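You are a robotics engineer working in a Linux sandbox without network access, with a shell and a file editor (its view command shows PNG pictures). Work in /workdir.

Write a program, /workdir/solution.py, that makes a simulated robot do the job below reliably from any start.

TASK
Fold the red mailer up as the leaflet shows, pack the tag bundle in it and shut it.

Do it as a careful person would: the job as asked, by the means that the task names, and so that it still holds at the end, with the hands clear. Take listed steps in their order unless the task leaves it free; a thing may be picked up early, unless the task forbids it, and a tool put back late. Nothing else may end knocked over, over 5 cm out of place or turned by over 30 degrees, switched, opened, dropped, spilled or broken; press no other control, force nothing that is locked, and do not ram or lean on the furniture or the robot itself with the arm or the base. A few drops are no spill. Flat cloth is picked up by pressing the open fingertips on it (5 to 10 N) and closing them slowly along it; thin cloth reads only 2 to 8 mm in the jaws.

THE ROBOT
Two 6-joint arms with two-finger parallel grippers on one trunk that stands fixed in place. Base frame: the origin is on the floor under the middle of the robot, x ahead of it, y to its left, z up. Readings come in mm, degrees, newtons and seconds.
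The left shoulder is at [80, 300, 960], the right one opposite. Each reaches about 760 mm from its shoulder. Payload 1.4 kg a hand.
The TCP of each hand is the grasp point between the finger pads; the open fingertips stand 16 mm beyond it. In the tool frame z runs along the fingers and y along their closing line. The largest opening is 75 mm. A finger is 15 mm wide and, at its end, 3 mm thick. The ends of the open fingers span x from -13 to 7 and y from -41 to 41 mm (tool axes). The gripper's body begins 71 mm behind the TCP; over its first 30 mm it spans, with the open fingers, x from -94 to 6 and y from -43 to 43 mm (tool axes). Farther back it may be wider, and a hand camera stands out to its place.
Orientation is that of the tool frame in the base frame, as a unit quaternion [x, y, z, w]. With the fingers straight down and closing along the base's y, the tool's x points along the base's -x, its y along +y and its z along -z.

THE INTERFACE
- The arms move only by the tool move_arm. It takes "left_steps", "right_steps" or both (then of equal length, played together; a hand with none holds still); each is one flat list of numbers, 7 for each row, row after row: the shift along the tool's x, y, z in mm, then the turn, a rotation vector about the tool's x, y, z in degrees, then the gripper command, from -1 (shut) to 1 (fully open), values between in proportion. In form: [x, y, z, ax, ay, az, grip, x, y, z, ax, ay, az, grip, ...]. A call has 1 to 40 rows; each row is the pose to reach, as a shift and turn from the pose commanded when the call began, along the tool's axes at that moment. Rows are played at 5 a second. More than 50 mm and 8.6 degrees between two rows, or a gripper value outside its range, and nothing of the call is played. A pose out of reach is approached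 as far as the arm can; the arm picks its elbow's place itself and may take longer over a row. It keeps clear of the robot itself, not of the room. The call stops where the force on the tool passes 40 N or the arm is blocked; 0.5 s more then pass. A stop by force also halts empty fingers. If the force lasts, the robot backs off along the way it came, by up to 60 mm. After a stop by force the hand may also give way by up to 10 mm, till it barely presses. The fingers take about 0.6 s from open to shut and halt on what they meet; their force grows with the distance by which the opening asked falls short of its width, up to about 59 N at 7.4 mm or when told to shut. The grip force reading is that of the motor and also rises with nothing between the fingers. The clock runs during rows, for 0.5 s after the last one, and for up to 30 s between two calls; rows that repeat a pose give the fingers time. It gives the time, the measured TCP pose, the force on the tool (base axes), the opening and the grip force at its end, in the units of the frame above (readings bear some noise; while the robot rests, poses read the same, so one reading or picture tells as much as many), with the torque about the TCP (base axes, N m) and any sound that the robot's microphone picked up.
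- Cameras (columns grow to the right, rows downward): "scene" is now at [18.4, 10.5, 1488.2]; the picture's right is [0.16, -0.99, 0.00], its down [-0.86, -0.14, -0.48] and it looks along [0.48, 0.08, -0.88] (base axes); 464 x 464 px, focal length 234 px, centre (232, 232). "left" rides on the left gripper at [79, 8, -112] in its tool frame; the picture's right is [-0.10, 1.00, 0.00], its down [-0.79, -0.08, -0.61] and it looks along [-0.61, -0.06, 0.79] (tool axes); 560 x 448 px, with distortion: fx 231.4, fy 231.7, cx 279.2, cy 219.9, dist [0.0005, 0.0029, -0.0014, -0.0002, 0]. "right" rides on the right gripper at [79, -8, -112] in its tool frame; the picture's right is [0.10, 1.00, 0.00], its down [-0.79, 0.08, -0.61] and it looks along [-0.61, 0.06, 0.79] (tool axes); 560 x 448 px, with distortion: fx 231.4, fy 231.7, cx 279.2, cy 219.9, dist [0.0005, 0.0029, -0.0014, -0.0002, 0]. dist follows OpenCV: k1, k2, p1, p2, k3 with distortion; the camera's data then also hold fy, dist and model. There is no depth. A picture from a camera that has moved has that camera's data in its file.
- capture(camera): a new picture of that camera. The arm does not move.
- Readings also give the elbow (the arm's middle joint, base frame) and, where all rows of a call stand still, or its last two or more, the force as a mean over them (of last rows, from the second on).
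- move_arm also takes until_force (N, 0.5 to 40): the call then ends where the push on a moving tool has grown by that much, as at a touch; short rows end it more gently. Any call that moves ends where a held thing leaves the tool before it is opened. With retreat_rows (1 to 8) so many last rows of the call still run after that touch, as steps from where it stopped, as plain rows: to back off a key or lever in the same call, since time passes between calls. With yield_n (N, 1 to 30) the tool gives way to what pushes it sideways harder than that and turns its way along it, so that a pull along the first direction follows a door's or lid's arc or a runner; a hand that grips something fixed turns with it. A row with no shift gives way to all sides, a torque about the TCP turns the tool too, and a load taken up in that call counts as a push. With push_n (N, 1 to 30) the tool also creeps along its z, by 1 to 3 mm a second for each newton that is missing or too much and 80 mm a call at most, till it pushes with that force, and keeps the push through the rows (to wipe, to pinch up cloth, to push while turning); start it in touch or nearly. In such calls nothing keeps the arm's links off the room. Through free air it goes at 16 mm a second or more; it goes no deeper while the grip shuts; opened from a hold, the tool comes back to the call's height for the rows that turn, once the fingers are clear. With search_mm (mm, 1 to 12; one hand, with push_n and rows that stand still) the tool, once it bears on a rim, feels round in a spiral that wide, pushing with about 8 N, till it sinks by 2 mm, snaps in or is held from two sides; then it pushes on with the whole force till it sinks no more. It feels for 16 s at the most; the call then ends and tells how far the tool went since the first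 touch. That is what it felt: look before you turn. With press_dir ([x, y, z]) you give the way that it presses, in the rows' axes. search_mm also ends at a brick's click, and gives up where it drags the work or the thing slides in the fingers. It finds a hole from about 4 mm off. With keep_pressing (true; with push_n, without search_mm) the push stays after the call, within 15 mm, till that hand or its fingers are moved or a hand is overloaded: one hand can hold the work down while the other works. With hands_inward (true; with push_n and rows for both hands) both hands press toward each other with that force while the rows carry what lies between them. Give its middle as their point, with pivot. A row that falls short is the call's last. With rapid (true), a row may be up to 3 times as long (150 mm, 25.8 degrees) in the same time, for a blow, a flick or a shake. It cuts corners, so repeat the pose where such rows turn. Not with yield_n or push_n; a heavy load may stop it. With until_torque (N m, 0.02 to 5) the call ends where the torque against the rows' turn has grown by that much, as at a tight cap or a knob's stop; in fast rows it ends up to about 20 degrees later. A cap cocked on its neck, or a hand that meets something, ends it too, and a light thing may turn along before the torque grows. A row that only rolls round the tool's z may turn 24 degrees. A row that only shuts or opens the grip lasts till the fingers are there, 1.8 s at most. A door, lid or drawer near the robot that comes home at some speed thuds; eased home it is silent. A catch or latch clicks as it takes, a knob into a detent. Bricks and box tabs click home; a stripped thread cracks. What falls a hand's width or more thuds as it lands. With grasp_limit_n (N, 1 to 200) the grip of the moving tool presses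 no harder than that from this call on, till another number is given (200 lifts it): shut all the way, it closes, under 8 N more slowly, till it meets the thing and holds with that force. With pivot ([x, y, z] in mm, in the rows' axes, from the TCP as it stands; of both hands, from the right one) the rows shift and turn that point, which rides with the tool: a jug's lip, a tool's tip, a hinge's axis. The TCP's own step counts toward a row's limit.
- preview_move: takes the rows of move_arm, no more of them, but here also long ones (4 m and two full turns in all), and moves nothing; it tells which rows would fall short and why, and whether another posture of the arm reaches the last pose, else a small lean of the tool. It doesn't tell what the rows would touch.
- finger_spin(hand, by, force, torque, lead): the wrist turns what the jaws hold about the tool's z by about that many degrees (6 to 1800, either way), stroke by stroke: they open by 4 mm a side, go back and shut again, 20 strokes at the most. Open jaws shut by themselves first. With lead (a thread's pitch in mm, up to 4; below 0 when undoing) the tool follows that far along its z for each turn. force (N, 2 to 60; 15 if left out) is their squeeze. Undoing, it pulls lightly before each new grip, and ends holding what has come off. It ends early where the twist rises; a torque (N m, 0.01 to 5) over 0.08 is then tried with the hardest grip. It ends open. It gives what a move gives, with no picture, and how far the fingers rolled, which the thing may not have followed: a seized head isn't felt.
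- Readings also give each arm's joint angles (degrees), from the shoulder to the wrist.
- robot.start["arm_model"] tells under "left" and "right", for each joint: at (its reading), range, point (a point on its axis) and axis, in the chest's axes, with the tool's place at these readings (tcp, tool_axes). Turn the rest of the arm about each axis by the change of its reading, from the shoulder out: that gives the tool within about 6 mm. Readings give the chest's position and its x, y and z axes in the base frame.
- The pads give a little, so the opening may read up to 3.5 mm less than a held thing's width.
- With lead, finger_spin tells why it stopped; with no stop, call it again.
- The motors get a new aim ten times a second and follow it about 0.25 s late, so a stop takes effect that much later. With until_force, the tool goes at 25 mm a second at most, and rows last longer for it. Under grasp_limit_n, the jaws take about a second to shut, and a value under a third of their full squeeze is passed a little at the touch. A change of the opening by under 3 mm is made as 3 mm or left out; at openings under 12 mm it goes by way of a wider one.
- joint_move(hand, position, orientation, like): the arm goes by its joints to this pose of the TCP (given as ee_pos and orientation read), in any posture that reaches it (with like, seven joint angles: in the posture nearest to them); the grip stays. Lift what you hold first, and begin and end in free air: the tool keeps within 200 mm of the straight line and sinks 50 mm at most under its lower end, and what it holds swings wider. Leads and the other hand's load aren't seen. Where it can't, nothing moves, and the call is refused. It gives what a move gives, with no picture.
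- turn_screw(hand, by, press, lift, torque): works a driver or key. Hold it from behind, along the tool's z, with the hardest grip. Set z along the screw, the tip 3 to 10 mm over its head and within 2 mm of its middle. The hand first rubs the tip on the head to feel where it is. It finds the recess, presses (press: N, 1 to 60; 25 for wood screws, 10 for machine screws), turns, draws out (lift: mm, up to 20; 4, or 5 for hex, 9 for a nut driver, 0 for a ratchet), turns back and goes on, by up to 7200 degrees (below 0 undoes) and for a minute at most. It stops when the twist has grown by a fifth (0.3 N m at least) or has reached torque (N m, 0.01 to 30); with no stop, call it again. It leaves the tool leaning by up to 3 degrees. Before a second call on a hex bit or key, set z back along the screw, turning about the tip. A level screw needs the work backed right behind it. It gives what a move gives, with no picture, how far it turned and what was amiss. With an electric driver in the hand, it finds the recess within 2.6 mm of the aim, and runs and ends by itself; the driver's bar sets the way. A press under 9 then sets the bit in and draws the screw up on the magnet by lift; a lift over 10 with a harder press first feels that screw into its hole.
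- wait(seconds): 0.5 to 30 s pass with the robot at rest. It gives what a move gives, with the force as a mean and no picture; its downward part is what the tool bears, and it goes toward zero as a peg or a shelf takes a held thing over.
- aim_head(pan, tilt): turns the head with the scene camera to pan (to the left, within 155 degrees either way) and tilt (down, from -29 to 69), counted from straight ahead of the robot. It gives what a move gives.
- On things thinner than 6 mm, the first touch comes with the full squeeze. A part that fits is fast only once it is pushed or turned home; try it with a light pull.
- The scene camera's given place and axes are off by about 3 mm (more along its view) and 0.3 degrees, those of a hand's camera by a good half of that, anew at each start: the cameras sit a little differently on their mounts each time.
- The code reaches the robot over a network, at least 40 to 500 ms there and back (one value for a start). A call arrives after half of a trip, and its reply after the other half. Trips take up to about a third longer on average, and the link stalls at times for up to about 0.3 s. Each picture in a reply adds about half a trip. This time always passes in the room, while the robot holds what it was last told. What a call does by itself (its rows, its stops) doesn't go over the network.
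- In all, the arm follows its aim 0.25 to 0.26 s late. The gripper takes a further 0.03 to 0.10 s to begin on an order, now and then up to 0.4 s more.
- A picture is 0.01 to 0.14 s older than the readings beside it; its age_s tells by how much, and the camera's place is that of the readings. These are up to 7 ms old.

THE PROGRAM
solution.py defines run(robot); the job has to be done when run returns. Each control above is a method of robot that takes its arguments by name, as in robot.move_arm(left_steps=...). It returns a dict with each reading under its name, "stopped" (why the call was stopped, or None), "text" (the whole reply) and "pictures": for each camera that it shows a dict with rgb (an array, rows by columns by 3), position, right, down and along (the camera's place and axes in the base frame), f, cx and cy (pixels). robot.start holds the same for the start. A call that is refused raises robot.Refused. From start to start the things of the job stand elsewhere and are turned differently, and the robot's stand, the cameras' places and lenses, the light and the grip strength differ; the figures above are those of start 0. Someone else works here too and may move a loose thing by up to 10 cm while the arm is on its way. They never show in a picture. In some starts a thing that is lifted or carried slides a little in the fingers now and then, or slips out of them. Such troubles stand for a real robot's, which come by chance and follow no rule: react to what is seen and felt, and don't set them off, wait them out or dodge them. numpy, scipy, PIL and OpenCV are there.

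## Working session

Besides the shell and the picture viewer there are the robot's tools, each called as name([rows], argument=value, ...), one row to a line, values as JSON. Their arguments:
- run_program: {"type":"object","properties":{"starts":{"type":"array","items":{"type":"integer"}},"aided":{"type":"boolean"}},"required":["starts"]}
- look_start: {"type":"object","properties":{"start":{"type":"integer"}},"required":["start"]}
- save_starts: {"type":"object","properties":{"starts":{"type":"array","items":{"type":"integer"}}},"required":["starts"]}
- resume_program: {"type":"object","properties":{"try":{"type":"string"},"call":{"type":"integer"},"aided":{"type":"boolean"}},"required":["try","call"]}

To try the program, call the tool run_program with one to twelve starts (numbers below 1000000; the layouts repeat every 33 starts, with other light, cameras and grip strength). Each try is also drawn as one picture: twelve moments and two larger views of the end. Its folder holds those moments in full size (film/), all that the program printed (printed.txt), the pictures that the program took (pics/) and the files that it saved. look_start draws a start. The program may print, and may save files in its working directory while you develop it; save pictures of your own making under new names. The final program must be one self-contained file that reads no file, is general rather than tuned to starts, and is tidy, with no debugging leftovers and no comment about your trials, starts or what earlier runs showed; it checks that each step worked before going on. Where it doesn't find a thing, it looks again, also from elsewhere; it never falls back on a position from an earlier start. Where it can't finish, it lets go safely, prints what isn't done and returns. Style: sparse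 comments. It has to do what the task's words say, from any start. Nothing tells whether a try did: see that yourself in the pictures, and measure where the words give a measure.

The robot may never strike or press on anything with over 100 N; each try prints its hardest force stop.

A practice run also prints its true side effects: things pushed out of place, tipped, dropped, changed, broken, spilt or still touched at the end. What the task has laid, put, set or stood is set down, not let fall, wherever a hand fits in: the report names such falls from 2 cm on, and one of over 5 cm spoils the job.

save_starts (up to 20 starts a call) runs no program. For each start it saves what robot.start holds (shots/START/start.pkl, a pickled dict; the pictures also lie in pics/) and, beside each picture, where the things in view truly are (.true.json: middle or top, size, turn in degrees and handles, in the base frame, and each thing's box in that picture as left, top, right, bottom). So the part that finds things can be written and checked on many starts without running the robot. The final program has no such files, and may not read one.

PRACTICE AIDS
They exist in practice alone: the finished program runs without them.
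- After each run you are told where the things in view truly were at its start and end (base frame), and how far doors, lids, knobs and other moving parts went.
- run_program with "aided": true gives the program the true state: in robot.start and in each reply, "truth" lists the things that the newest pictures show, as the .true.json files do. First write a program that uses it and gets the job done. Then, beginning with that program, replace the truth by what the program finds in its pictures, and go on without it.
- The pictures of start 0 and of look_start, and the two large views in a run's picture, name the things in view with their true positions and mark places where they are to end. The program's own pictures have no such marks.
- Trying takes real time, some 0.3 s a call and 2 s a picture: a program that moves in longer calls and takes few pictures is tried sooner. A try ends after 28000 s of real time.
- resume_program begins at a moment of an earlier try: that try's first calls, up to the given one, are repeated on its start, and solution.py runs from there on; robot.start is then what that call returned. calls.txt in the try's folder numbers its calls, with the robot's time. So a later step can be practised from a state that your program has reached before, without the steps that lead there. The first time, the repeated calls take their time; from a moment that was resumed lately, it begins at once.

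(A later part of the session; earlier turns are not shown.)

```bash
cd /workdir && cat dev/d_arm.py dev/e_room.py dev/f_hands.py
```

```text
# ---------------------------------------------------------------- moving

POINT = vec(0, 0, 16)  # the ends of the shut fingers, in the tool frame
SHUT, OPEN = 0.0, 75.0


class Trouble(Exception):
    pass


class Aim:
    """A wanted place p of a point of the tool, with its orientation, opening and the force it is to push with."""

    def __init__(self, p, R, width=SHUT, push=(0, 0, 0), tip=POINT):
        self.p, self.R, self.width = np.array(p, float), R, width
        self.push, self.tip = np.array(push, float), np.array(tip, float)

    def but(self, **changes):
        return Aim(**{**vars(self), **changes})

    def shifted(self, by, **changes):
        return self.but(p=self.p + by, **changes)

    def about(self, tip):
        return self.but(p=self.p + self.R @ (tip - self.tip), tip=tip)

    def tcp(self):
        return self.p - self.R @ self.tip

    def toward(self, b, t):
        def mix(x, y):
            return x + (y - x) * t
        return Aim(mix(self.p, b.p), self.R @ spin(rotvec(self.R.T @ b.R) * t), mix(self.width, b.width),
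                   mix(self.push, b.push), mix(self.tip, b.tip))


class Arm:
    def __init__(self, hand, reading):
        self.hand, self.cal, self.astray = hand, CAL_MEAN.copy(), False
        self.read(reading)
        self.sent = self.q.copy()
        self.aim = self.actual()

    def read(self, reading):
        R = Rotation.from_quat(reading[self.hand + '_orientation']).as_matrix()
        self.q = ik(self.hand, np.array(reading[self.hand + '_ee_pos'], float), R)[0]
        self.width = reading[self.hand + '_gripper_width']
        self.force = np.array(reading[self.hand + '_contact_force'], float)

    def bent(self):
        return self.q + sag(self.hand, self.q) + FLEX * (self.q - self.sent)

    def actual(self, tip=POINT):
        return Aim(*true_pose(self.hand, self.cal, self.bent()), self.width, tip=0 * UP).about(tip)

    def joints(self, aim):
        """The angles to command for an aim, and their margin."""
        B, base = spin([self.cal[9], self.cal[10], 0]), shoulder(self.hand)
        q, slack = ik(self.hand, base + B.T @ (aim.tcp() - base - self.cal[6:9]), B.T @ aim.R)
        p, R, axes, points = fk(self.hand, q)
        give = (1 + FLEX) * np.degrees(levers(axes, points, p + R @ aim.tip) @ aim.push / STIFF)
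        q = q - self.cal[:6] - sag(self.hand, q) + give
        return q, min(slack / 2, (q - LIMITS[:, 0]).min(), (LIMITS[:, 1] - q).min())

    def aim_at(self, q, width):
        return Aim(*true_pose(self.hand, self.cal, q + sag(self.hand, q)), width, tip=0 * UP).about(POINT)

    def pushing(self, tip=POINT):
        """The force that the tool pushes with, told from the joints' give."""
        p, R, axes, points = fk(self.hand, self.q)
        weight = 1 / vec(1.3, 1.5, 1.5, 0.1, 0.1, 0.1)
        A = levers(axes, points, p + R @ tip) * weight[:, None]
        return np.linalg.lstsq(A, np.radians(self.sent - self.q) * STIFF * weight, rcond=None)[0]


class Motion:
    def __init__(self, robot):
        self.robot = robot
        self.arms = {h: Arm(h, robot.start) for h in HANDS}
        self.heard = ''

    def row_count(self, hand, a, b, speed):
        (p0, R0), (p1, R1) = (fk(hand, self.arms[hand].joints(x)[0])[:2] for x in (a, b))
        far = max(np.linalg.norm(p1 - p0), np.linalg.norm(b.p - a.p))
        return int(max(far / (speed / 5), np.linalg.norm(rotvec(R0.T @ R1)) / min(7, speed / 10), abs(b.width - a.width) / 25) + 0.99) or 1

    def swing(self, hand, aim, start=None, pace=1.0):
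        """Rows on which the joints turn evenly."""
        arm = self.arms[hand]
        start = start or arm.aim
        q0, q1 = arm.joints(start)[0], arm.joints(aim)[0]
        poses = [fk(hand, q0 + (q1 - q0) * t)[:2] for t in np.linspace(0, 1, 9)]
        steps = [max(np.linalg.norm(b[0] - a[0]) / 42, np.linalg.norm(rotvec(a[1].T @ b[1])) / 7.5)
                 for a, b in zip(poses, poses[1:])]
        n = int(max(8 * max(steps) / pace, abs(aim.width - start.width) / 25)) + 1
        return [arm.aim_at(q0 + (q1 - q0) * t, start.width + (aim.width - start.width) * t)
                for t in np.arange(1, n) / n] + [aim]

    def play(self, rows, **options):
        """Plays the rows of one hand or both."""
        for hand, aims in rows.items():
            if min(self.arms[hand].joints(aim)[1] for aim in aims) < 0:
                raise Trouble(f"the {hand} arm doesn't reach")
        count = max(map(len, rows.values()))
        for first in range(0, count, 40):
            steps, ends = {}, {}
            for hand, aims in rows.items():
                arm = self.arms[hand]
                p0, R0 = fk(hand, arm.sent)[:2]
                steps[hand + '_steps'] = numbers = []
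                for i in range(first, min(first + 40, count)):
                    aim = aims[min(i, len(aims) - 1)]
                    q = arm.joints(aim)[0]
                    p, R = fk(hand, q)[:2]
                    numbers += map(float, [*(R0.T @ (p - p0)), *rotvec(R0.T @ R), np.clip(aim.width / 37.5 - 1, -1, 1)])
                    ends[hand] = q, aim
            try:
                self.take(self.robot.move_arm(**steps, **options), ends)
            except self.robot.Refused as refusal:
                raise Trouble(str(refusal))

    def take(self, reply, ends):
        self.heard += reply['text']
        short = reply['stopped'] or ('out of reach' in reply['text'] and 'out of reach')
        for hand, arm in self.arms.items():
            arm.read(reply)
            if hand in ends:
                arm.sent, arm.aim = ends[hand]
                if short:
                    arm.sent, arm.astray = arm.q.copy(), True
                    arm.aim = arm.actual()
        if short:
            raise Trouble(f'the arm stopped: {short}')

    def settle(self, hand):
        """Makes the command agree with the arm again after a move that fell short."""
        arm = self.arms[hand]
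        p, R = fk(hand, arm.q)[:2]
        with suppress(self.robot.Refused):
            self.take(self.robot.joint_move(hand=hand, position=p.tolist(), orientation=Rotation.from_matrix(R).as_quat().tolist()),
                      {hand: (arm.q.copy(), arm.actual())})
        arm.astray = False

    def go(self, hand, *aims, speed=120, **options):
        self.together({hand: aims}, speed, **options)

    def together(self, ways, speed, **options):
        """Moves the hands, in step, along straight lines through their aims."""
        rows = {hand: [self.arms[hand].aim] for hand in ways}
        for goals in zip(*ways.values()):
            legs = [(hand, rows[hand][-1].about(b.tip), b) for hand, b in zip(ways, goals)]
            count = max(self.row_count(*leg, speed) for leg in legs)
            for hand, a, b in legs:
                rows[hand] += [a.toward(b, (i + 1) / count) for i in range(count)]
        self.play({hand: aims[1:] for hand, aims in rows.items()}, **options)

    def pause(self, seconds):
        self.take(self.robot.wait(seconds=seconds), {})


# ---------------------------------------------------------------- room for the hands

def block(*corners):
    hull = ConvexHull(np.array(corners, float))
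    return np.unique(hull.equations.round(5), axis=0), hull.points


def slab(*levels):
    """A convex piece from its cuts across the tool: (z, x from, x to, y from, y to) each."""
    return block(*[(x, y, z) for z, x0, x1, y0, y1 in levels for x in (x0, x1) for y in (y0, y1)])


FINGER = [slab((16, -5, 7, 0, 2.8), (-13, -33, 7, 0, 9)), slab((-13, -33, 7, 0, 9), (-52, -72, 7, 0, 25), (-68, -80, 7, 0, 25))]
PALM = [slab((-64, -94, 7, -43, 43), (-101, -94, 7, -43, 43)), slab((-101, -78, -10, -34, 34), (-170, -78, -10, -34, 34)),
        slab((-100, -10, 100, -20, 20), (-138, -10, 100, -20, 20))]
# balls round the links: link, place, radius
BALLS = np.array([(0, 0, 0, -150, 43), (0, 12, 0, -80, 36), (0, 16, 0, -17, 36), (1, -5, 0, -60, 49), (1, -67, 0, 0, 36),
                  (1, 0, 0, -6, 36), (2, -44, 0, -150, 33), (2, -55, 22, -72, 41), (2, -55, -22, -72, 41),
                  (2, -20, 0, -35, 30), (2, 88, 0, -120, 14)], float)


def skin(pieces, step=14):
    """Points along the edges of convex pieces."""
    points = [a + (b - a) * t for _, corners in pieces for i, a in enumerate(corners) for j, b in enumerate(corners[:i])
              if i ^ j in (1, 2) or i - j == 4 for t in np.linspace(0, 1, int(np.linalg.norm(b - a) / step) + 2)]
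    return np.unique(np.round(points, 2), axis=0)


FINGER_SKIN, PALM_SKIN = skin(FINGER), skin(PALM, 20)


def hand_points(aim):
    finger = FINGER_SKIN + (0, aim.width / 2, 0)
    return np.vstack([finger, finger * (1, -1, 1), PALM_SKIN]) @ aim.R.T + aim.tcp()


def hand_gap(aim, points):
    """How far each point is from the hand."""
    local = (points - aim.tcp()) @ aim.R
    beside = np.column_stack([local[:, 0], np.abs(local[:, 1]) - aim.width / 2, local[:, 2]])
    return np.min([(p @ planes[:, :3].T + planes[:, 3]).max(1)
                   for p, pieces in ((beside, FINGER), (local, PALM)) for planes, _ in pieces], axis=0)


def arm_balls(hand, q):
    p, R, axes, points = fk(hand, q)
    links = [(frame(points[k] - points[k - 1], cross(axes[1], points[k] - points[k - 1])), points[k]) for k in (3, 4)]
    links.append((R, p))
    return np.array([links[int(b[0])][0] @ b[1:4] + links[int(b[0])][1] for b in BALLS])


def arms_gap(left, right):
    """The room between the two arms' links, from their balls."""
    gap = cdist(left, right) - BALLS[:, 4:] - BALLS[:, 4]
    gap[7:, 7:] = np.inf
    return gap.min()


def body_gap(points, radius=0):
    """How far points stay from the slab that carries the arms."""
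    ahead, above = points[:, 0] - 170, np.abs(points[:, 2] - 830) - 40
    return (np.hypot(np.maximum(ahead, 0), np.maximum(above, 0)) + np.minimum(np.maximum(ahead, above), 0) - radius).min()


def arm_pieces(hand, q, aim):
    """The arm and its hand as convex pieces, a little too large, for masking them in pictures."""
    ball = np.array([unit(v) for v in np.mgrid[-1:2, -1:2, -1:2].reshape(3, -1).T if v.any()])
    points = fk(hand, q)[3]
    links = [np.vstack([a + (b - a) * t + ball * 52 for t in (0, 0.5, 1)]) for a, b in zip(points[1:4], points[2:5])]
    fingers = [(skin([piece]) + (0, aim.width / 2, 0)) * (1, side, 1) for piece in FINGER for side in (1, -1)]
    return links, [piece @ aim.R.T + aim.tcp() for piece in fingers + [skin([piece]) for piece in PALM]]


# ---------------------------------------------------------------- hands at the table

PARK = vec(-45, 0, 100, 70, 90, 0)


def pointing(azimuth, tilt):
    return vec(cos(azimuth) * sin(tilt), sin(azimuth) * sin(tilt), -cos(tilt))


def lowest_tip(R):
    """The point of the shut fingers that meets the table first."""
    return vec(1 - np.clip(30 * R[2, 0], -6, 6), -np.clip(15 * R[2, 1], -2.7, 2.7), 16)


def facing(hand, p, z, x, most=106):
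    """An orientation with z as given and x as near to the wanted way as the wrist can roll."""
    R = frame(z, x)
    for _ in range(4):
        roll = ik(hand, p - R @ POINT, R)[0][5]
        R = R @ spin([0, 0, SIGN[hand] * (roll - np.clip(roll, -most, most))])
    return R


class Hands(Motion):
    def __init__(self, robot):
        super().__init__(robot)
        self.box = self.bundle = self.table = None

    def shape(self, hand, aim):
        q, margin = self.arms[hand].joints(aim)
        return aim, hand_points(aim), arm_balls(hand, q), (q, margin)

    def room(self, hand, aims, other=None, card=None, floor=None, alone=True):
        """The least room, in mm, that a hand has at these aims; a joint's margin counts 1 mm a degree."""
        beside, its_points, its_balls, _ = self.shape(OTHER[hand], other or self.arms[OTHER[hand]].aim)
        gaps = []
        for aim, points, balls, (q, margin) in (self.shape(hand, aim) for aim in aims):
            commanded = hand_points(Aim(*fk(hand, q)[:2], aim.width, tip=0 * UP))
            gaps.append([margin, arms_gap(balls, its_balls), hand_gap(aim, its_points).min(), hand_gap(beside, points).min(),
                         min(body_gap(points), body_gap(commanded)) + 6, body_gap(balls[:6], BALLS[:6, 4]),
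                         points[-len(PALM_SKIN):, 2].min() - TABLE if floor is None else points[:, 2].min() - TABLE - floor,
                         99 if card is None else min(hand_gap(aim, card).min(), (cdist(card, balls[:6]) - BALLS[:6, 4]).min()),
                         self.table.leaflet_gap(points)])
        self.gaps = np.min(gaps, axis=0)
        return self.gaps.min() if alone else self.gaps[1:4].min()

    def things(self):
        points = card_points(self.box)
        return points if self.bundle is None else np.vstack([points, self.bundle.points()])

    def travel(self, hand, goal):
        """Takes a free hand to a goal on a way that keeps clear of everything."""
        arm, things = self.arms[hand], self.things()
        start = arm.aim.but(push=0 * UP)
        middle = (arm.joints(start)[0] + arm.joints(goal)[0]) / 2
        park = arm.aim_at(PARK, goal.width)
        ways = [[]] + [[arm.aim_at(middle - (0, up, 0, 0, 0, 0), goal.width)] for up in (8, 16, 26)]
        for up in (50, 110):
            a, b = start.shifted(UP * up), goal.shifted(UP * up)
            ways += [[a], [b], [a, b]]
        a, b = (x.shifted(-50 * x.R[:, 2] + 20 * UP) for x in (start, goal))
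        ways += [[a], [b], [a, b], [park], [a, park, b]]
        needed = min(self.room(hand, [start, goal], card=things, floor=0) - 3, 15)
        best = -np.inf, None
        for way in ways:
            stops = [start] + way + [goal]
            rows = sum((self.swing(hand, b, a) for a, b in zip(stops, stops[1:])), [])
            best = max(best, (self.room(hand, rows, card=things, floor=0), rows), key=lambda x: x[0])
            if best[0] >= needed:
                break
        if best[0] < min(needed, 2):
            raise Trouble(f'no free way for the {hand} hand')
        self.play({hand: best[1]})

    def parked(self, hand):
        return np.abs(self.arms[hand].sent - PARK).max() < 10

    def park(self, *hands):
        for hand in hands or HANDS:
            if not self.parked(hand):
                self.travel(hand, self.arms[hand].aim_at(PARK, SHUT))

    def let_go(self, hand, back=60):
        aim = self.arms[hand].aim.but(push=0 * UP)
        self.go(hand, aim, aim.shifted(UP * 4), aim.shifted(-aim.R[:, 2] * back), speed=90)

    def free_hands(self):
        """Lets go of whatever the hands hold or press on, and takes them out of the way."""
        order = sorted(HANDS, key=lambda hand: np.linalg.norm(self.arms[hand].aim.push))
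        for hand in order:
            arm = self.arms[hand]
            with suppress(Trouble):
                if arm.astray:
                    self.settle(hand)
                if not self.parked(hand):
                    loose = arm.actual().but(width=min(arm.width + 16, OPEN))
                    ways = [loose.shifted(way * far) for far in (70, 40) for way in (-loose.R[:, 2], UP, unit(UP - loose.R[:, 2]))]
                    self.go(hand, loose, loose, choose(ways, lambda aim: self.room(hand, [aim]), 5, -np.inf), speed=60, grasp_limit_n=200)
        for hand in order * 2:
            with suppress(Trouble):
                self.park(hand)


def choose(options, room, enough=10, least=0):
    """The first option with enough room, else the one with the most."""
    best = -np.inf, None
    for option in options:
        best = max(best, (room(option), option), key=lambda x: x[0])
        if best[0] >= enough:
            break
    if best[0] < least:
        raise Trouble('no room for the hands')
    return best[1]
```

```bash
cd /workdir && cat dev/g_eyes.py dev/m_run.py dev/dbg.py
```

```text
# ---------------------------------------------------------------- looking

HEAD_AIMS = (10, 60), (-15, 55), (30, 50)
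FLAT = doubts()


def camera_pose(hand, cal, mount):
    q, offset, axes = mount
    p, R = true_pose(hand, cal, q)
    return p + R @ (offset + cal[11:14]), R @ spin(cal[14:17]) @ axes


def apart(a, b):
    """How far a thing has moved between two places, its turn counted too."""
    return np.linalg.norm(a.place[:2] - b.place[:2]) + 1.5 * abs(wrap(a.place[2] - b.place[2]))


class Eyes(Hands):
    def __init__(self, robot):
        super().__init__(robot)
        self.scene_error = np.zeros(6)
        self.loose = set()  # the creases that may have moved
        self.sights = []  # for each place of the flat blank: that place and the cameras' poses as it showed them

    def look(self, camera):
        reply = self.robot.capture(camera=camera)
        self.heard += reply['text']
        view = View(reply['pictures'][camera])
        view.camera = camera
        if camera in HANDS:
            arm = self.arms[camera]
            p, R = fk(camera, arm.q)[:2]
            view.mount = arm.bent(), R.T @ (view.position - p), R.T @ view.axes
            view.position, view.axes = camera_pose(camera, arm.cal, view.mount)
            view.doubt = np.multiply(view.doubt, 1 + np.linalg.norm(arm.aim.push) / 3)
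        else:
            view.mount = view.position, view.axes
            view = view.nudged(self.scene_error)
        for hand, arm in self.arms.items():
            links, own = arm_pieces(hand, arm.q, arm.actual())
            view.hidden |= cv2.dilate(view.paint(own if hand == camera else links + own), np.ones((5, 5), np.uint8))
        return view

    def see(self, *guesses, place=(8, 8, 5)):
        """Looks where the mailer stands and how it is folded, starting from each guess at its creases."""
        views = [self.look(camera) for camera in ('scene', *HANDS) if camera == 'scene' or not self.parked(camera)]
        doubt = doubts(place, self.loose)
        fit = max((Fit(views, self.box.but(guess), doubt) for guess in guesses or [{}]), key=Fit.merit)
        if fit.share < 0.55:
            found = search_mailer(views[0], fit.mailer)
            fit = max([fit] + [Fit(views, self.box.but(guess).at_place(found.place), doubt) for guess in guesses or [{}]], key=Fit.merit)
        self.saw(views, guesses, doubt, fit)  #D
        if fit.share < 0.3 or fit.matched < 25:
            raise Trouble("the mailer doesn't show as expected")
        self.box = fit.guess.but({name: fit.mailer.angles[name] for name in self.loose}).at_place(fit.mailer.place)
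        self.override()  #D
        return self.box

    def confirm(self):
        planned = self.box
        if apart(self.see(), planned) > 14:
            raise Trouble('the mailer has been moved')

    def find_bundle(self):
        """Finds the bundle from the head, turning it and clearing the view where need be."""
        for attempt in range(3):
            bundle = search_bundle(self.look('scene'))
            if bundle is None and attempt:
                bundle = self.scan_for_bundle()
            if bundle is not None:
                self.bundle = bundle
                return bundle
            self.park('right', *['left'] * attempt)
        raise Trouble("the tag bundle doesn't show")

    def scan_for_bundle(self):
        for y in (-150, -50, -250):
            try:
                self.travel('right', Aim((380, y, TABLE + 200), frame(pointing(10, 25), (1, 0, 0)) @ spin([0, 0, 180]), OPEN))
            except Trouble:
                continue
            bundle = search_bundle(self.look('right'))
            if bundle is not None:
                return bundle

    def survey(self):
        """Finds the flat blank, the table and the bundle."""
        self.play({hand: self.swing(hand, arm.aim_at(PARK, SHUT)) for hand, arm in self.arms.items()})
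        for pan, tilt in HEAD_AIMS:
            self.take(self.robot.aim_head(pan=pan, tilt=tilt), {})
            view = self.look('scene')
            fit = Fit([view], search_mailer(view, Mailer((450, 100, 0))), FLAT)
            if fit.share > 0.6 and fit.matched > 100:
                return self.take_stock(view, fit.mailer)
        raise Trouble("the mailer doesn't show")

    def take_stock(self, view, blank):
        self.box, self.bundle = Mailer(blank.place), search_bundle(view)
        if self.bundle is not None:
            view.hidden |= cv2.dilate(view.paint([self.bundle.points()]), np.ones((5, 5), np.uint8))
        self.table = search_table(view, blank.at(0, 45))
        self.stocked(view)  #D

    def viewpoints(self, hand, count, seen):
        """Poses, as unlike each other as can be, from which a hand's camera has the blank in view."""
        arm, things, options = self.arms[hand], self.things(), []
        toward = unit((shoulder(hand) - self.box.origin) * (1, 1, 0))
        out = np.degrees(np.arctan2(-toward[1], -toward[0]))
        far = np.linalg.norm((shoulder(hand) - self.box.origin)[:2])
        target = self.box.at(0, 30) + toward * np.clip(far - 520, 0, 160)
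        for tilt, azimuth in [(5, 0)] + [(tilt, azimuth) for tilt in (25, 45) for azimuth in (0, -45, 45, -90, 90)]:
            for roll in range(-100, 101, 25):
                R = frame(pointing(out + azimuth, tilt), -pointing(out, 90)) @ spin([0, 0, roll])
                gaze = R @ unit((-0.4, 0, 0.9))
                aim = Aim(target + gaze * min(190 / gaze[2], -190) - R @ vec(79, 0, -128), R)
                aim = aim.shifted(UP * max(TABLE + 65 - aim.p[2], 0))
                q, margin = arm.joints(aim)
                if margin > 10 and gaze[2] < -0.6 and self.room(hand, [aim], card=things, floor=20) > 10 and self.gaps[4:].min() > 25:
                    options.append((q, aim))
        picked = []
        while len(picked) < min(count, len(options)):
            known = seen + [q for q, _ in picked] or [vec(0, 45, 100, 30, 90, 100)]
            picked.append(max(options, key=lambda o: min(np.linalg.norm((o[0] - q) * (2, 1, 1, 1, 1, 0.6)) for q in known)))
        return [aim for _, aim in sorted(picked, key=lambda o: o[0][5])]

    def sight(self, view):
        """The camera's pose as the flat blank shows it, with the weight of that, or None."""
        view.doubt = 25, 5
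        fit = Fit([view], self.box, FLAT / 1000, (40, 40, 30, 24, 16, 16, 10, 6, 4, 3, 2))
        self.sighted(view, fit)  #D
        if fit.share > 0.7 and fit.matched > 60:
            spread = fit.spread[-7:-1, -7:-1] + np.diag(np.repeat((0.4, 0.08), 3) ** 2)
            return view.camera, view.mount, fit.views[0].position, fit.views[0].axes, np.linalg.inv(np.linalg.cholesky(spread))

    def calibrate(self, count):
        """Learns the errors of both arms and all cameras from views of the flat blank."""
        for _ in range(3):
            self.park()
            blank = self.see()
            earlier, sights = copy.copy(self.sights), []
            self.sights.append((blank, sights))
            for hand in HANDS:
                seen = [s[1][0] for _, group in earlier for s in group if s[0] == hand]
                for aim in self.viewpoints(hand, count, seen):
                    self.travel(hand, aim)
                    sights += filter(None, [self.sight(self.look(hand))])
                self.park(hand)
            view = self.look('scene')
            if apart(Fit([view], blank, FLAT).mailer, blank) < 2.5:
                sights += filter(None, [self.sight(view)])
                return self.adjust()
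            self.sights = earlier
        raise Trouble("the mailer doesn't lie still")

    def adjust(self):
        size = len(CAL_MEAN)

        def parts(x):
            return dict(zip(HANDS, (x[:size], x[size:2 * size]))), x[2 * size:2 * size + 6], x[2 * size + 6:].reshape(-1, 3)

        def misfit(x):
            cal, scene, shifts = parts(x)
            rows = [(cal[hand] - CAL_MEAN) / CAL_SD for hand in HANDS] + [scene / np.repeat((3, 0.35), 3)]
            for (blank, sights), shift in zip(self.sights, shifts):
                turn = spin([0, 0, shift[2]])
                for camera, mount, position, axes, weight in sights:
                    p, R = camera_pose(camera, cal[camera], mount) if camera in HANDS else (mount[0] + scene[:3], spin(scene[3:]) @ mount[1])
                    p, R = blank.origin + turn.T @ (p - blank.origin - vec(*shift[:2], 0)), turn.T @ R
                    rows.append(weight @ np.r_[p - position, rotvec(R @ axes.T)])
            return np.concatenate(rows)
        first = np.r_[self.arms['left'].cal, self.arms['right'].cal, self.scene_error, np.zeros(3 * len(self.sights))]
        solved = least_squares(misfit, first, loss='soft_l1', f_scale=3, max_nfev=30)
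        self.adjusted(solved)  #D
        cal, self.scene_error, shifts = parts(solved.x)
        for hand, arm in self.arms.items():
            arm.cal = cal[hand]
            arm.aim = arm.aim_at(arm.sent, arm.aim.width)
        self.take_stock(self.look('scene'), Mailer(self.box.place + shifts[-1]))


# ---------------------------------------------------------------- the job

class Job(Folder):
    def __init__(self, robot):
        super().__init__(robot)
        self.ready = self.packed = False

    def prepare(self):
        self.survey()
        self.calibrate(3)
        self.clear_bundle()
        self.bring_blank()
        self.calibrate(5)
        self.clear_bundle()
        self.ready = True

    def pack(self):
        self.centre_box()
        for _ in range(4):
            self.find_bundle()
            inside, beside = (Bundle((*self.box.at(u, v)[:2], self.box.place[2])) for u, v in ((0, 2), (172, -15)))
            if self.carry_bundle(inside):
                break
            if self.bundle.gap(beside.origin[None]) < -20 and abs(sin(self.bundle.place[2] - beside.place[2])) < 0.2:
                raise Trouble("the right arm doesn't reach into the box")
            if not self.carry_bundle(beside):
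                self.drag_bundle(beside.origin)
            self.park()
        self.park()
        self.see()
        u, v, _ = self.box.local(self.find_bundle().origin)
        self.packed = abs(u) < 13 and abs(v) < 18

    def settled(self, name):
        return name not in self.loose and self.box.angles[name] > 75

    def steps(self):
        """Each step's name and action, what the creases may look like after it, and whether it is done."""
        def folded(*names, least=62):
            return lambda: all(self.box.angles[name] > least for name in names)
        yield 'finding the things', self.prepare, [], lambda: self.ready
        yield 'back wall', self.back_wall, [{'back': a, 'lid': b} for a, b in ((70, -10), (25, 25), (0, 0))], folded('back', least=55)
        yield 'front wall', self.front_wall, [{'front': a} for a in (72, 35, 0)], folded('front', least=55)
        for s in (-1, 1):
            ears = [(wall + ' ear', s) for wall in WALLS]
            yield f'{WORKER[s]} ears', partial(self.ears, s), [dict(zip(ears, x)) for x in ((88, 88), (88, 0), (0, 0))], folded(*ears)
        for s in (1, -1):
            outcomes = [side_angles(s, *x) for x in ((90, 90, 90), (45, 50, 50), (0, 17, 3))]
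            yield f'{WORKER[s]} side wall', partial(self.side, s), outcomes, partial(self.settled, ('inner', s))
        yield 'packing the tag bundle', self.pack, [], lambda: self.packed
        for s in (1, -1):
            yield f'{WORKER[s]} wing', partial(self.wing, s), [{('wing', s): a} for a in (62, 0)], partial(self.settled, ('wing', s))
        yield 'shutting the lid', self.lid, [{'lid': a, 'tuck': b} for a, b in ((91, 88), (50, 55), (-8, 50))], partial(self.settled, 'lid')

    def attempt(self, action, outcomes, done):
        for _ in range(4):
            try:
                action()
                if outcomes and 'tuck' not in self.loose:
                    self.see()
            except Trouble as trouble:
                print('Trouble:', trouble)
                self.troubled()  #D
                self.free_hands()
                with suppress(Trouble):
                    if outcomes:
                        self.see({}, *outcomes)
            if done():
                return True
        return False

    def work(self):
        steps = list(self.steps())
        for k, (name, *step) in enumerate(steps):
            if self.skipped(k, name): continue  #D
            if not self.attempt(*step):
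                return print('Not done:', ', '.join(name for name, *_ in steps[k:]))
        print('The mailer is packed and shut.')


def run(robot):
    job = Job(robot)
    try:
        job.work()
    except Exception as error:
        job.free_hands()
        print('Not finished:', repr(error))

import builtins, pickle, time, traceback, base64
np.set_printoptions(precision=1, suppress=True, linewidth=200)
_out = open('out.txt', 'w')
def print(*a):
    builtins.print(*a, file=_out, flush=True)
TN = {'front wall':'front','back wall':'back','lid':'lid','tuck flap':'tuck'}
for _s,_n in ((-1,'left'),(1,'right')):
    for _a,_b in (('outer wall','outer'),('wall top','top'),('inner wall','inner'),('front ear','front ear'),('back ear','back ear'),('lid wing','wing')): TN[f'{_n} {_a}']=(_b,_s)
PIV={'front':(0,-46),'back':(0,46),'lid':(0,93.1),'tuck':(0,182.7)}
for _s in(-1,1): PIV.update({('outer',_s):(_s*80.8,0),('top',_s):(_s*127.8,0),('inner',_s):(_s*132.55,0),('front ear',_s):(_s*78.4,-70),('back ear',_s):(_s*78.4,70),('wing',_s):(_s*72.4,137.1)})
def short(n): return n if isinstance(n,str) else 'LR'[n[1]>0]+''.join(w[0] for w in n[0].split())
def fmt(ang,only=None): return ' '.join(f'{short(k)}={ang[k]:.0f}' for k in CREASES if k in ang and abs(ang[k])>0.9 and (only is None or k in only))
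class Spy:
    def __init__(self, robot):
        self.robot=robot; self.start=robot.start; self.Refused=robot.Refused; self.n=0; self.ang={}; self.m=None; self.t=0; self.bundle=None; self.tilt=0; self.z=741; self.seen={}; self.piv={}; self.place=None; self.shots=0
        self.note(robot.start)
    def note(self,r):
        self.t=r.get('time',self.t); tr=r.get('truth') or []; self.truth=tr
        for t in tr:
            nm=t['name'].replace('red mailer ','')
            if nm in TN: self.seen[TN[nm]]=t['now']; self.piv[TN[nm]]=t['pivot']
            if nm=='tag bundle': self.bundle=t
            if t['name']=='red mailer': self.place=np.array([*t['centre'][:2],t['yaw']]); self.tilt=t['tilt']; self.z=t['centre'][2]
        for t in tr:
            for sd,nm in ((-1,'left'),(1,'right')):
                if t['name']==f'red mailer {nm} inner wall' and ('top',sd) not in self.seen and abs(self.seen.get(('outer',sd),self.ang.get(('outer',sd),0)))<5:
                    self.seen['top',sd]=float(np.degrees(np.arcsin(np.clip((t['centre'][2]-741)/27.5,-1,1)))-t['now']*0.83)
        self.ang.update(self.seen); self.m=None
    def true(self,base=None):
        if self.place is None and not self.piv: return None
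        ang={**(base.angles if base else self.ang),**self.seen}; x0=self.place if self.place is not None else base.place; w=1 if self.place is not None else 0.01
        def f(x):
            m=Mailer(x,ang); return np.concatenate([w*(x-x0)]+[(m.at(*PIV[k],0.8,on=k)-p)[:2] for k,p in self.piv.items() if PANELS[k][0]=='bottom' or PANELS[k][0] in self.piv])
        return Mailer(least_squares(f,x0,loss='soft_l1').x,ang)
    def __getattr__(self,name):
        def call(**kw):
            r=getattr(self.robot,name)(**kw); self.n+=1
            if name!='capture': self.seen={}; self.piv={}; self.place=None
            if name=='capture': self.note(r); self.last=r['pictures'][kw['camera']]
            else: self.t=r.get('time',self.t)
            extra=[l for l in r['text'].split('\n') if not l.startswith(('left_','right_','time','chest','head','left joints','right joints','taken','every row','stops so far'))]
            if extra and name!='capture': print('   !',self.n,extra)
            if name=='capture' and 'heard' in r['text']: print('   ! capture',self.n,[l for l in extra if 'heard' in l]); self.M.heard+=r['text']
            return r
        return call
def show(M,h,tag='',tip=None):
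    arm=M.arms[h]; m=M.box; a=arm.actual(arm.aim.tip if tip is None else tip)
    print(f"{M.robot.n} {tag} {h[0]} at{m.local(a.p)} err{(a.p-arm.aim.p)@m.R} push{arm.pushing(a.tip)@m.R} F{-arm.force@m.R} w{arm.width}")
def packv(v):
    return dict(jpg=cv2.imencode('.png',v.rgb.astype(np.uint8))[1],hidden=np.packbits(v.hidden),position=v.position,axes=v.axes,focal=v.focal,centre=v.centre,dist=v.dist,camera=v.camera,mount=v.mount)
def dplace(a,b): d=a-b; d[2]=wrap(d[2]); return d
USE_TRUTH=False; PEEK=True; SAVE=True; STOP=99; ONCE=False
class Dev(Job):
    first=0; step=0; offset=np.zeros(3)
    def who(self): return next(f.name for f in traceback.extract_stack()[::-1] if f.name not in('who','saw','see','confirm','peek','bundled','troubled'))
    def saw(self,views,guesses,doubt,fit):
        S=self.robot; t=S.true(fit.mailer); t=self.t=t and t.at_place(t.place+self.offset); m=fit.mailer
        if SAVE: pickle.dump(dict(views=[packv(v) for v in views],place=self.box.place,angles=self.box.angles,guesses=guesses,doubt=doubt,loose=set(self.loose),true=t and t.place,seen=dict(S.seen),fit=(m.place,m.angles),who=self.who(),step=self.step),open(f'see{S.n:03d}.pk','wb'))
        ang=' '.join(f"{short(k)}={m.angles[k]:.0f}"+(f"/{S.seen[k]:.0f}" if k in S.seen and abs(S.seen[k]-m.angles[k])>4 else '' if k in S.seen else '?') for k in CREASES if k in self.loose or (k in S.seen and abs(S.seen[k]-m.angles[k])>6))
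        print(f" {S.n} {self.who()} {''.join(v.camera[0] for v in views)} {m.place.round()} e{dplace(m.place,t.place) if t else ''} {fit.share:.2f}/{fit.matched} {ang}"+(f' tilt{S.tilt}' if S.tilt>1 else ''))
    def override(self):
        if USE_TRUTH and self.t and self.ready:
            if apart(self.t,self.box)>6: self.box=self.box.at_place(self.t.place); print('   PLACE FIXED')
            fix={k:a for k,a in self.robot.seen.items() if k in self.loose and abs(a-self.box.angles[k])>8}
            if fix: self.box=self.box.but(fix); print('   FIXED',fmt(fix))
    def peek(self,*a):
        if not PEEK: return
        S=self.robot; S.capture(camera='scene')
        for h in HANDS:
            if not self.parked(h) and np.linalg.norm(self.arms[h].aim.push)<15: S.capture(camera=h); show(self,h,'   '+self.who())
        print('       ',S.place,fmt(S.seen,self.loose))
    def stocked(self,view):
        S=self.robot; T=self.table; t=S.true(self.box)
        print(f' {S.n} stock',self.box.place,t and dplace(self.box.place,t.place),'table',T.front,T.right,T.left,T.leaflet)
        if t: self.offset=dplace(self.box.place,t.place)
        self.bundled()
    def bundled(self):
        b,t=self.bundle,self.robot.bundle
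        print(f'   {self.robot.n} bundle',b and b.place,b and round(b.match,2),t and b and dplace(b.place,np.array([*t['centre'][:2],t['yaw']])+self.offset),t and (t['centre'],t['tilt']))
    def find_bundle(self):
        b=super().find_bundle(); self.bundled(); return b
    def sighted(self,view,fit):
        self.marks=getattr(self,'marks','')+f' {view.camera[0]}{fit.share:.2f}/{fit.matched}/{np.linalg.norm(fit.views[0].position-view.position):.0f}'
    def adjusted(self,solved):
        print('   sights',self.marks,'cost',round(solved.cost,1),'n',len(solved.fun),'shift',solved.x[40:]); self.marks=''
    def troubled(self):
        print('   ',self.robot.n,' < '.join(f'{f.name}:{f.lineno}' for f in traceback.extract_tb(__import__('sys').exc_info()[2])[::-1]),getattr(self,'gaps',''))
        if ONCE: raise RuntimeError('stop')
    def skipped(self,k,name):
        if k<self.first or k>STOP: return True
        self.step=k; print(f'== {k} {name} call {self.robot.n} t={self.robot.t:.0f} cpu={time.process_time():.0f}'); self.keep(k)
    def keep(self,k):
        T=self.table
        pickle.dump(dict(arms={h:(a.cal,a.sent,vars(a.aim)) for h,a in self.arms.items()},box=self.box and (self.box.place,self.box.angles),bundle=self.bundle and self.bundle.place,table=T and (T.front,T.right,T.left,T.leaflet),
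            more=dict(first=k,offset=self.offset,loose=self.loose,scene_error=self.scene_error,ready=self.ready,packed=self.packed),n=self.robot.n),open(f'state{k}.pk','wb'))
    def restore(self):
        st=pickle.loads(base64.b64decode(STATE))
        for h,(cal,sent,aim) in st['arms'].items():
            a=self.arms[h]; a.cal=cal; a.sent=sent; a.aim=Aim(**aim)
        self.box=Mailer(*st['box']); self.bundle=None if st['bundle'] is None else Bundle(st['bundle']); self.table=Table(*st['table']); vars(self).update(st['more']); self.robot.n=st['n']
def main(M,S): M.work()
def run(robot):
    S=Spy(robot); M=S.M=Dev(S)
    try:
        if 'STATE' in globals(): M.restore()
        main(M,S)
    except Exception:
        print('' if ONCE and 'RuntimeError: stop' in traceback.format_exc() else traceback.format_exc()[-900:])
    print(f'== end call {S.n} t={S.t:.0f} cpu={time.process_time():.0f}')
```

```bash
cd /workdir && sed -n 1,300p dev/k_job.py
```

```text
# ---------------------------------------------------------------- folding

LENGTH = {'front': 157, 'back': 157, 'lid': 145, 'tuck': 137, 'outer': 93, 'top': 87, 'ear': 43, 'wing': 83}
WORKER = {-1: 'left', 1: 'right'}
WALLS = 'front', 'back'
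LID_DEPTH = 78  # from the TCP to the crease of the pinched lid


def moment(kind, angle):
    """What it takes to fold a crease so far, in N mm."""
    return 0.028 * LENGTH[kind] * np.clip(0.41 * angle + 8, 0, max(angle, 0))


def pad(R, toward, width):
    """The end of the pad of the finger that lies toward a side."""
    return vec(1, np.sign(R[:, 1] @ toward) * width / 2, 16)


def side_angles(s, outer, top, inner):
    return {('outer', s): outer, ('top', s): top, ('inner', s): inner}


def front_push(box, lean, angle, share=1.0):
    """The outer pad on the front wall, at first on its overhanging edge; the tool starts with this lean."""
    width = np.interp(angle, (0, 40, 90), (75, 70, 30))
    R = frame(box.way(0.1, sin(np.interp(angle, (0, 60), (lean, 10))), -1), box.way(-1, 0))
    if angle < 80:
        depth = np.interp(angle, (30, 70), (lean - 2, 8))
        p, push = box.at(-42, -WALL - 45.5 * cos(angle), 0.8 + 45.5 * sin(angle)) + R[:, 2] * depth, box.way(0, 4)
    else:
        p = box.but({'front': angle}).at(-42, -WALL - 38, 0, 'front')
        push = moment('front', angle) / 38 * box.way(0, sin(angle), cos(angle))
    return Aim(p, R, width, push * share, pad(R, box.way(0, -1), width))


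def wall_grip(box, angle, width=SHUT):
    box = box.but({'front': angle})
    return Aim(box.at(-42, -WALL - 22, CARD / 2, 'front'), frame(box.way(0, 1, 0, 'front'), box.way(-1, 0)), width)


def side_grip(box, tilt, width=SHUT):
    return Aim(box.at(-78, -20, 28), frame(box.way(0, sin(tilt), -cos(tilt)), box.way(0, -1)), width)


def way_to(start, end):
    return places_between(start, vec(*end[:2], start[2] + wrap(end[2] - start[2])))


class Folder(Mover):
    def __init__(self, robot):
        super().__init__(robot)
        self.lid_depth = LID_DEPTH

    def hold(self, hand, work, boxes, spots, force=20, gripping=False):
        """Pins the card down on one of these spots, clear of the other hand's work and of the card in all these states."""
        card = np.vstack([card_points(box, ['bottom']) for box in boxes])
        card = card[card[:, 2] > TABLE + 4]
        work = work[::max(len(work) // 7, 1)] + work[-1:]
        out = outward(hand, self.box.origin)[0]

        def options():
            for tilt in (30, 20, 42):
                for azimuth in (0, 25, 50, -25, 75):
                    for roll in (0, 45, -45, 90, -90):
                        R = frame(pointing(out - SIGN[hand] * azimuth, tilt), -pointing(out, 90)) @ spin([0, 0, roll])
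                        yield from (Aim(self.box.at(u, v, CARD), R, tip=lowest_tip(R)) for u, v in spots)

        def room(aim):
            own = min(self.room(hand, [aim, aim.shifted(-aim.R[:, 2] * 60)], work[-1]), hand_gap(aim, card).min(initial=99) + 6)
            return own if own < 4 else min(own, self.room(OTHER[hand], work, aim, alone=False))

        aim = choose(options(), room)
        if not gripping and self.room(hand, [aim], alone=False) < min(room(aim), 15):
            self.park(OTHER[hand])
        self.travel(hand, aim.shifted(-aim.R[:, 2] * 60))
        self.confirm()
        self.go(hand, aim.shifted(-aim.R[:, 2] * 4), speed=100)
        self.go(hand, aim.shifted(UP * 2), aim.but(push=-UP * 4), aim.but(push=-UP * force), speed=50)

    def skis(self, s, tilt=50, turn=0):
        """The orientation in which the slopes of both fingers lie level across a side of the box."""
        way = self.box.way(-s * cos(turn), sin(turn))
        return frame(way * sin(tilt) - UP * cos(tilt), way)

    def steady(self, s, work):
        """Holds the box down by a finished side wall."""
        hand = WORKER[s]
        aims = (Aim(self.box.at(s * 78, -12, 48.6), self.skis(s, tilt, turn), 24, tip=vec(-15, 0, 6)) for tilt in (44, 50) for turn in (0, -10, -20, 10, -30))
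        aim = choose(aims, lambda aim: min(self.room(hand, [aim], work[0]), self.room(OTHER[hand], work, aim, alone=False)), 14)
        self.travel(hand, aim.shifted(UP * 30))
        self.confirm()
        self.go(hand, aim.shifted(UP * 3), *[aim.but(push=-UP * force) for force in (7, 7, 11, 17)], speed=50)
        self.see()

    def ear_press(self, s, angles, alongs, force=0):
        """The fingers on the top edges of a side's ears, so far along them, with the walls at these angles."""
        box = self.box.but(dict(zip(WALLS, angles)))
        front, back = (box.at(s * (EAR + along), k * (WALL + 54.3 - 0.6 * along), 0.8, (wall + ' ear', s))
                       for wall, k, along in zip(WALLS, (-1, 1), alongs))
        _, span, rise = (back - front) @ box.R
        R = spin(box.way(np.degrees(np.arctan2(rise, max(span, 50))), 0)) @ self.skis(s)
        return Aim((front + back) / 2, R, max(span - 11, SHUT), -UP * force, vec(-21, 0, 0))

    def wall_angles(self):
        return vec(*(self.box.angles[wall] for wall in WALLS))

    def raise_walls(self, s):
        """Draws the front and back walls upright by the ears of one side, and holds them so."""
        hand, press = WORKER[s], partial(self.ear_press, s)
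        for _ in range(5):
            angles = self.wall_angles()
            alongs = choose((vec(a, a) for a in np.arange(26, 36, 0.5)), lambda a: OPEN - press(angles, a).width, 0, -np.inf)
            self.travel(hand, press(angles, alongs).shifted(UP * 30))
            self.confirm()
            self.go(hand, press(angles, alongs).shifted(UP * 3), *[press(angles, alongs, force) for force in (7, 7, 14, 14)], speed=50)
            for goal, force in ((72, 18), (90, 18), (91, 18)):
                ends = np.maximum(angles, goal)
                self.play({hand: [press(a, alongs, force) for a in np.linspace(angles, ends, int((ends - angles).max() / 5) + 2)[1:]]})
                box, tool = self.see(dict(zip(WALLS, ends))), self.arms[hand].actual(vec(-21, 0, 0))
                angles = self.wall_angles()
                alongs = vec(*(s * box.local(tool.p + box.way(0, k * (tool.width + 11) / 2), (wall + ' ear', s))[0] - EAR for wall, k in zip(WALLS, (-1, 1))))
                print('    alongs', alongs, self.box.local(tool.p), tool.width)  #D
                if angles.min() > 85 or alongs.max() > 40:
                    break
            if angles.min() > 85 and alongs.max() < 33:
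                return
            # the fingers have slid along the ears; the walls now rest steeper, which gives a better hold
            self.let_go(hand)
            self.see({'front': 66, 'back': 64})
        raise Trouble("the front and back walls don't come upright")

    def release(self, hand):
        self.let_go(hand)
        self.park(hand, OTHER[hand])

    def pry(self, hand, edge, angles, force):
        """Lifts a flat flap by the friction of a pad on its cut edge; gives the way off it."""
        def pushed(angle, along, down=0, out=0):
            aim, inward = edge(angle)
            return aim.shifted(-inward * out, push=inward * along - UP * down)
        self.travel(hand, pushed(0, 0, out=4).shifted(UP * 30))
        self.go(hand, pushed(0, 0, out=4).shifted(UP * 3), speed=80)
        touch = (0, 1, 4), (0, 5, 4), (0, 5, 4), (3, 5, 2), (6, 4), (6, 4), (force(0) + 1, 2.5), (force(0), 1)
        self.play({hand: [pushed(0, *x) for x in touch] + [pushed(a, force(a)) for a in angles]})
        return pushed(angles[-1], 0), pushed(angles[-1] * 0.8, 0, out=22)

    # ------------------------------------------------------------ back wall

    def lid_edge(self, chord):
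        box = self.box
        R, r = frame(box.way(0, -sin(4), -cos(4)), box.way(-1, 0)), TIP - WALL - min(chord, 45) ** 2 / 400
        return (Aim(box.at(0, WALL + r * cos(chord), r * sin(chord) + 0.2), R, 70, tip=pad(R, box.way(0, 1), 70)),
                box.way(0, -cos(chord), -sin(chord)))

    def lid_grip(self, back, bend, width=SHUT, share=0.0, place=None):
        box = Mailer(self.box.place if place is None else place, {'back': back, 'lid': bend})
        force = share * (moment('back', back) + moment('lid', -bend)) / (LID - WALL)
        return Aim(box.at(0, LID, CARD / 2, 'lid'), frame(box.way(0, -1, 0, 'lid'), box.way(-1, 0)), width,
                   force * box.way(0, 0, 1, 'back'), vec(1, 0, self.lid_depth))

    def lift_lid(self):
        hand = 'left'
        # a first lift leaves the edge just off the table, where the pad gets below it
        self.go(hand, *self.pry(hand, self.lid_edge, np.arange(1, 20, 2), lambda a: 7), speed=60)
        for _ in range(5):
            self.pry(hand, self.lid_edge, np.r_[1:30:2, 31:65:3], lambda a: np.interp(a, (15, 40, 55), (4, 2, 1)))
            self.go(hand, self.lid_edge(0)[0].but(p=self.box.at(0, 84, 98), push=self.box.way(0, -1.5)), speed=70)
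            back = self.see({'back': 33, 'lid': 59}, {'back': 0, 'lid': 0}).angles['back']
            if back > 15:
                return self.pinch_lid(back, 88 - back)
            self.box = self.box.but({'back': 0, 'lid': 0})
        raise Trouble("the lid doesn't lift")

    def pinch_lid(self, back, bend):
        self.lid_depth = LID_DEPTH
        self.go('left', self.lid_grip(back, bend, 30), *[self.lid_grip(back, bend)] * 4, speed=60, grasp_limit_n=40)
        crease, tool = self.see({'back': back, 'lid': bend}).at(0, LID, CARD / 2, 'lid'), self.arms['left'].actual()
        self.lid_depth = (crease - tool.tcp()) @ tool.R[:, 2]

    def take_lid(self):
        """Takes the raised lid between the fingers, coming from its side."""
        self.lid_depth, back = LID_DEPTH, self.box.angles['back']
        rest, bend = self.box.angles['lid'], self.upright(self.box.place) - back

        def way_in(turn):
            wide = self.lid_grip(back, turn, OPEN)
            wide = wide.shifted(self.box.but({'lid': turn}).way(0, 0, np.clip(95 * sin(rest - turn), -45, 45), 'lid'))
            return [wide.shifted(self.box.way(-150, 0)), wide]
        aside, wide = choose(map(way_in, np.arange(max(rest, bend - 20), bend + 25, 5)), partial(self.room, 'left'), 5)
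        self.travel('left', aside)
        self.confirm()
        self.go('left', wide, speed=90)
        self.pinch_lid(back, bend)

    def upright(self, place):
        """The angle at which the left arm can hold the lid with the blank at a place."""
        return choose(range(82, 120, 4), lambda back: self.arms['left'].joints(self.lid_grip(back, 0, place=place).shifted(UP * 4))[1], 8)

    def back_wall(self):
        grip, flat = self.lid_grip, self.box.at(0, TIP, 0, 'tuck')[2] < TABLE + 60
        if flat:
            self.box = Mailer(self.box.place)
            self.bring_blank()
        self.loose |= {'back', 'lid'}
        self.hold('right', [self.lid_edge(0)[0], self.lid_edge(40)[0], grip(90, 0), grip(140, -45)],
                  [self.box.but({'back': 140, 'lid': -45})], [(0, -18), (15, -18)])
        self.see()
        self.lift_lid() if flat else self.take_lid()
        self.go('left', *[grip(*x, share=1) for x in ((42, 45), (55, 32), (72, 16), (90, 0)) if x[0] > self.box.angles['back']], speed=60)
        self.go('left', *[grip(*x, share=1) for x in ((110, -20), (125, -35), (140, -45))], speed=70)
        self.peek()  #D
        self.go('left', grip(120, -30, share=0.5), grip(100, -15), grip(82, 0), speed=70)
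        self.see({'back': 82, 'lid': 0})
        self.go('left', grip(82, 0).shifted(UP * 4))
        self.let_go('right')
        self.park('right')
        self.drag_by_lid()

    def drag_by_lid(self):
        """Takes the blank to where its front wall sticks out over the table's edge."""
        goal = choose((self.edge_place + (x, 0, 0) for x in range(14)), lambda place: self.front_room(Mailer(place), 8), 2, -np.inf)
        path = way_to(self.box.place, goal)
        backs = np.maximum.accumulate([self.upright(place) for place in path])
        back, aim = backs[-1], goal
        self.go('left', *[self.lid_grip(a, 0, place=place).shifted(UP * 4) for a, place in zip(backs, path)], speed=100)
        self.box = self.box.but({'back': back, 'lid': 0})
        for _ in range(2):
            self.box = self.box.at_place(goal)
            miss = (Mailer(goal).at(-42, -RIM) - self.see().at(-42, -RIM))[0]
            if not 1.5 < abs(miss) < 25:
                break
            aim = aim + (miss, 0, 0)
            self.go('left', self.lid_grip(back, 0, place=aim).shifted(UP * 4), speed=50)
        box, wide = self.box, self.lid_grip(back, 0, OPEN, place=aim)
        self.hold('right', [self.arms['left'].aim, wide], [box], [(104, 0), (150, 0)], 12, gripping=True)
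        self.go('left', wide, wide.shifted(box.way(-150, 0)), speed=100)
        self.box = box.but({'back': 72, 'lid': -12})
        self.let_go('right')
        self.park()

    # ------------------------------------------------------------ front wall

    def front_room(self, box, lean):
        return self.room('left', [front_push(box, lean, 0, 0).shifted(box.way(0, -lean / 2))])

    def front_wall(self):
        hand = 'left'
        if not 4 < self.table.front - self.box.at(-42, -RIM)[0] < 35 or abs(wrap(self.box.place[2] + 85)) > 18 or self.front_room(self.box, 6) < 0:
            self.take_lid()
            self.drag_by_lid()
            self.see()
        self.loose.add('front')
        lean = choose(range(16, 5, -1), partial(self.front_room, self.box), 1)

        def push(angle, share=1.0):
            return front_push(self.box, lean, angle, share)
        self.hold('right', [push(a) for a in range(0, 141, 20)] + [wall_grip(self.box, 88)],
                  [self.box.but({'front': a}) for a in (90, 140)], [(40, 22), (55, 10)], 24)
        start = front_push(self.see(), lean, 0, 0).shifted(self.box.way(0, -lean / 2))
        self.travel(hand, start.shifted(self.box.way(0, 12, 30)))
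        self.go(hand, start.shifted(UP * 14), start, push(0), speed=35)
        self.play({hand: [push(a) for a in np.r_[0, 0:40:2.5]]})
        self.peek()  #D
        self.play({hand: [push(a) for a in range(40, 141, 5)] + [push(a, 0) for a in range(135, 80, -10)]})
        if self.see({'front': 80}, {'front': 0}).angles['front'] < 50:
            raise Trouble("the front wall doesn't lift")
        self.go(hand, wall_grip(self.box, 88, 30), *[wall_grip(self.box, 88)] * 3, speed=60, grasp_limit_n=30)
        self.let_go('right')
        self.park('right')
        self.drag_to_bench(partial(wall_grip, angle=88))
        self.box = self.box.but({'front': 74})
        self.go(hand, wall_grip(self.box, 74), *[wall_grip(self.box, 74, 30)] * 2, speed=60)
        self.release(hand)

    def drag_to_bench(self, grip):
        """Takes the box, which the left hand holds, to where the hands have room."""
        self.go('left', *[grip(Mailer(place)) for place in way_to(self.box.place, self.bench_place)], speed=80)
        self.box = self.box.at_place(self.bench_place)

    def centre_box(self):
        """Brings the box back to its place if it has got away from it."""
        miss = self.box.place - self.bench_place
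        if np.abs(miss[:2]).max() < 25 and abs(wrap(miss[2])) < 10:
            return

        def room(grip):
            return self.room('left', [grip(self.box)], card=card_points(self.box, only=['lid', 'tuck', ('wing', -1)]))
        grip = partial(wall_grip, angle=self.box.angles['front'])
        if self.box.angles['outer', -1] > 80:
            grip = choose((partial(side_grip, tilt=tilt) for tilt in (25, 35, 45, 15)), room, least=-np.inf)
            if room(grip) < 0:
                return
        wide = grip(self.box, width=26)
        self.travel('left', wide.shifted(-60 * wide.R[:, 2]))
        self.confirm()
        self.go('left', wide, *[grip(self.box)] * 3, speed=60, grasp_limit_n=30)
        self.drag_to_bench(grip)
        self.go('left', *[grip(self.box, width=26)] * 3)
```

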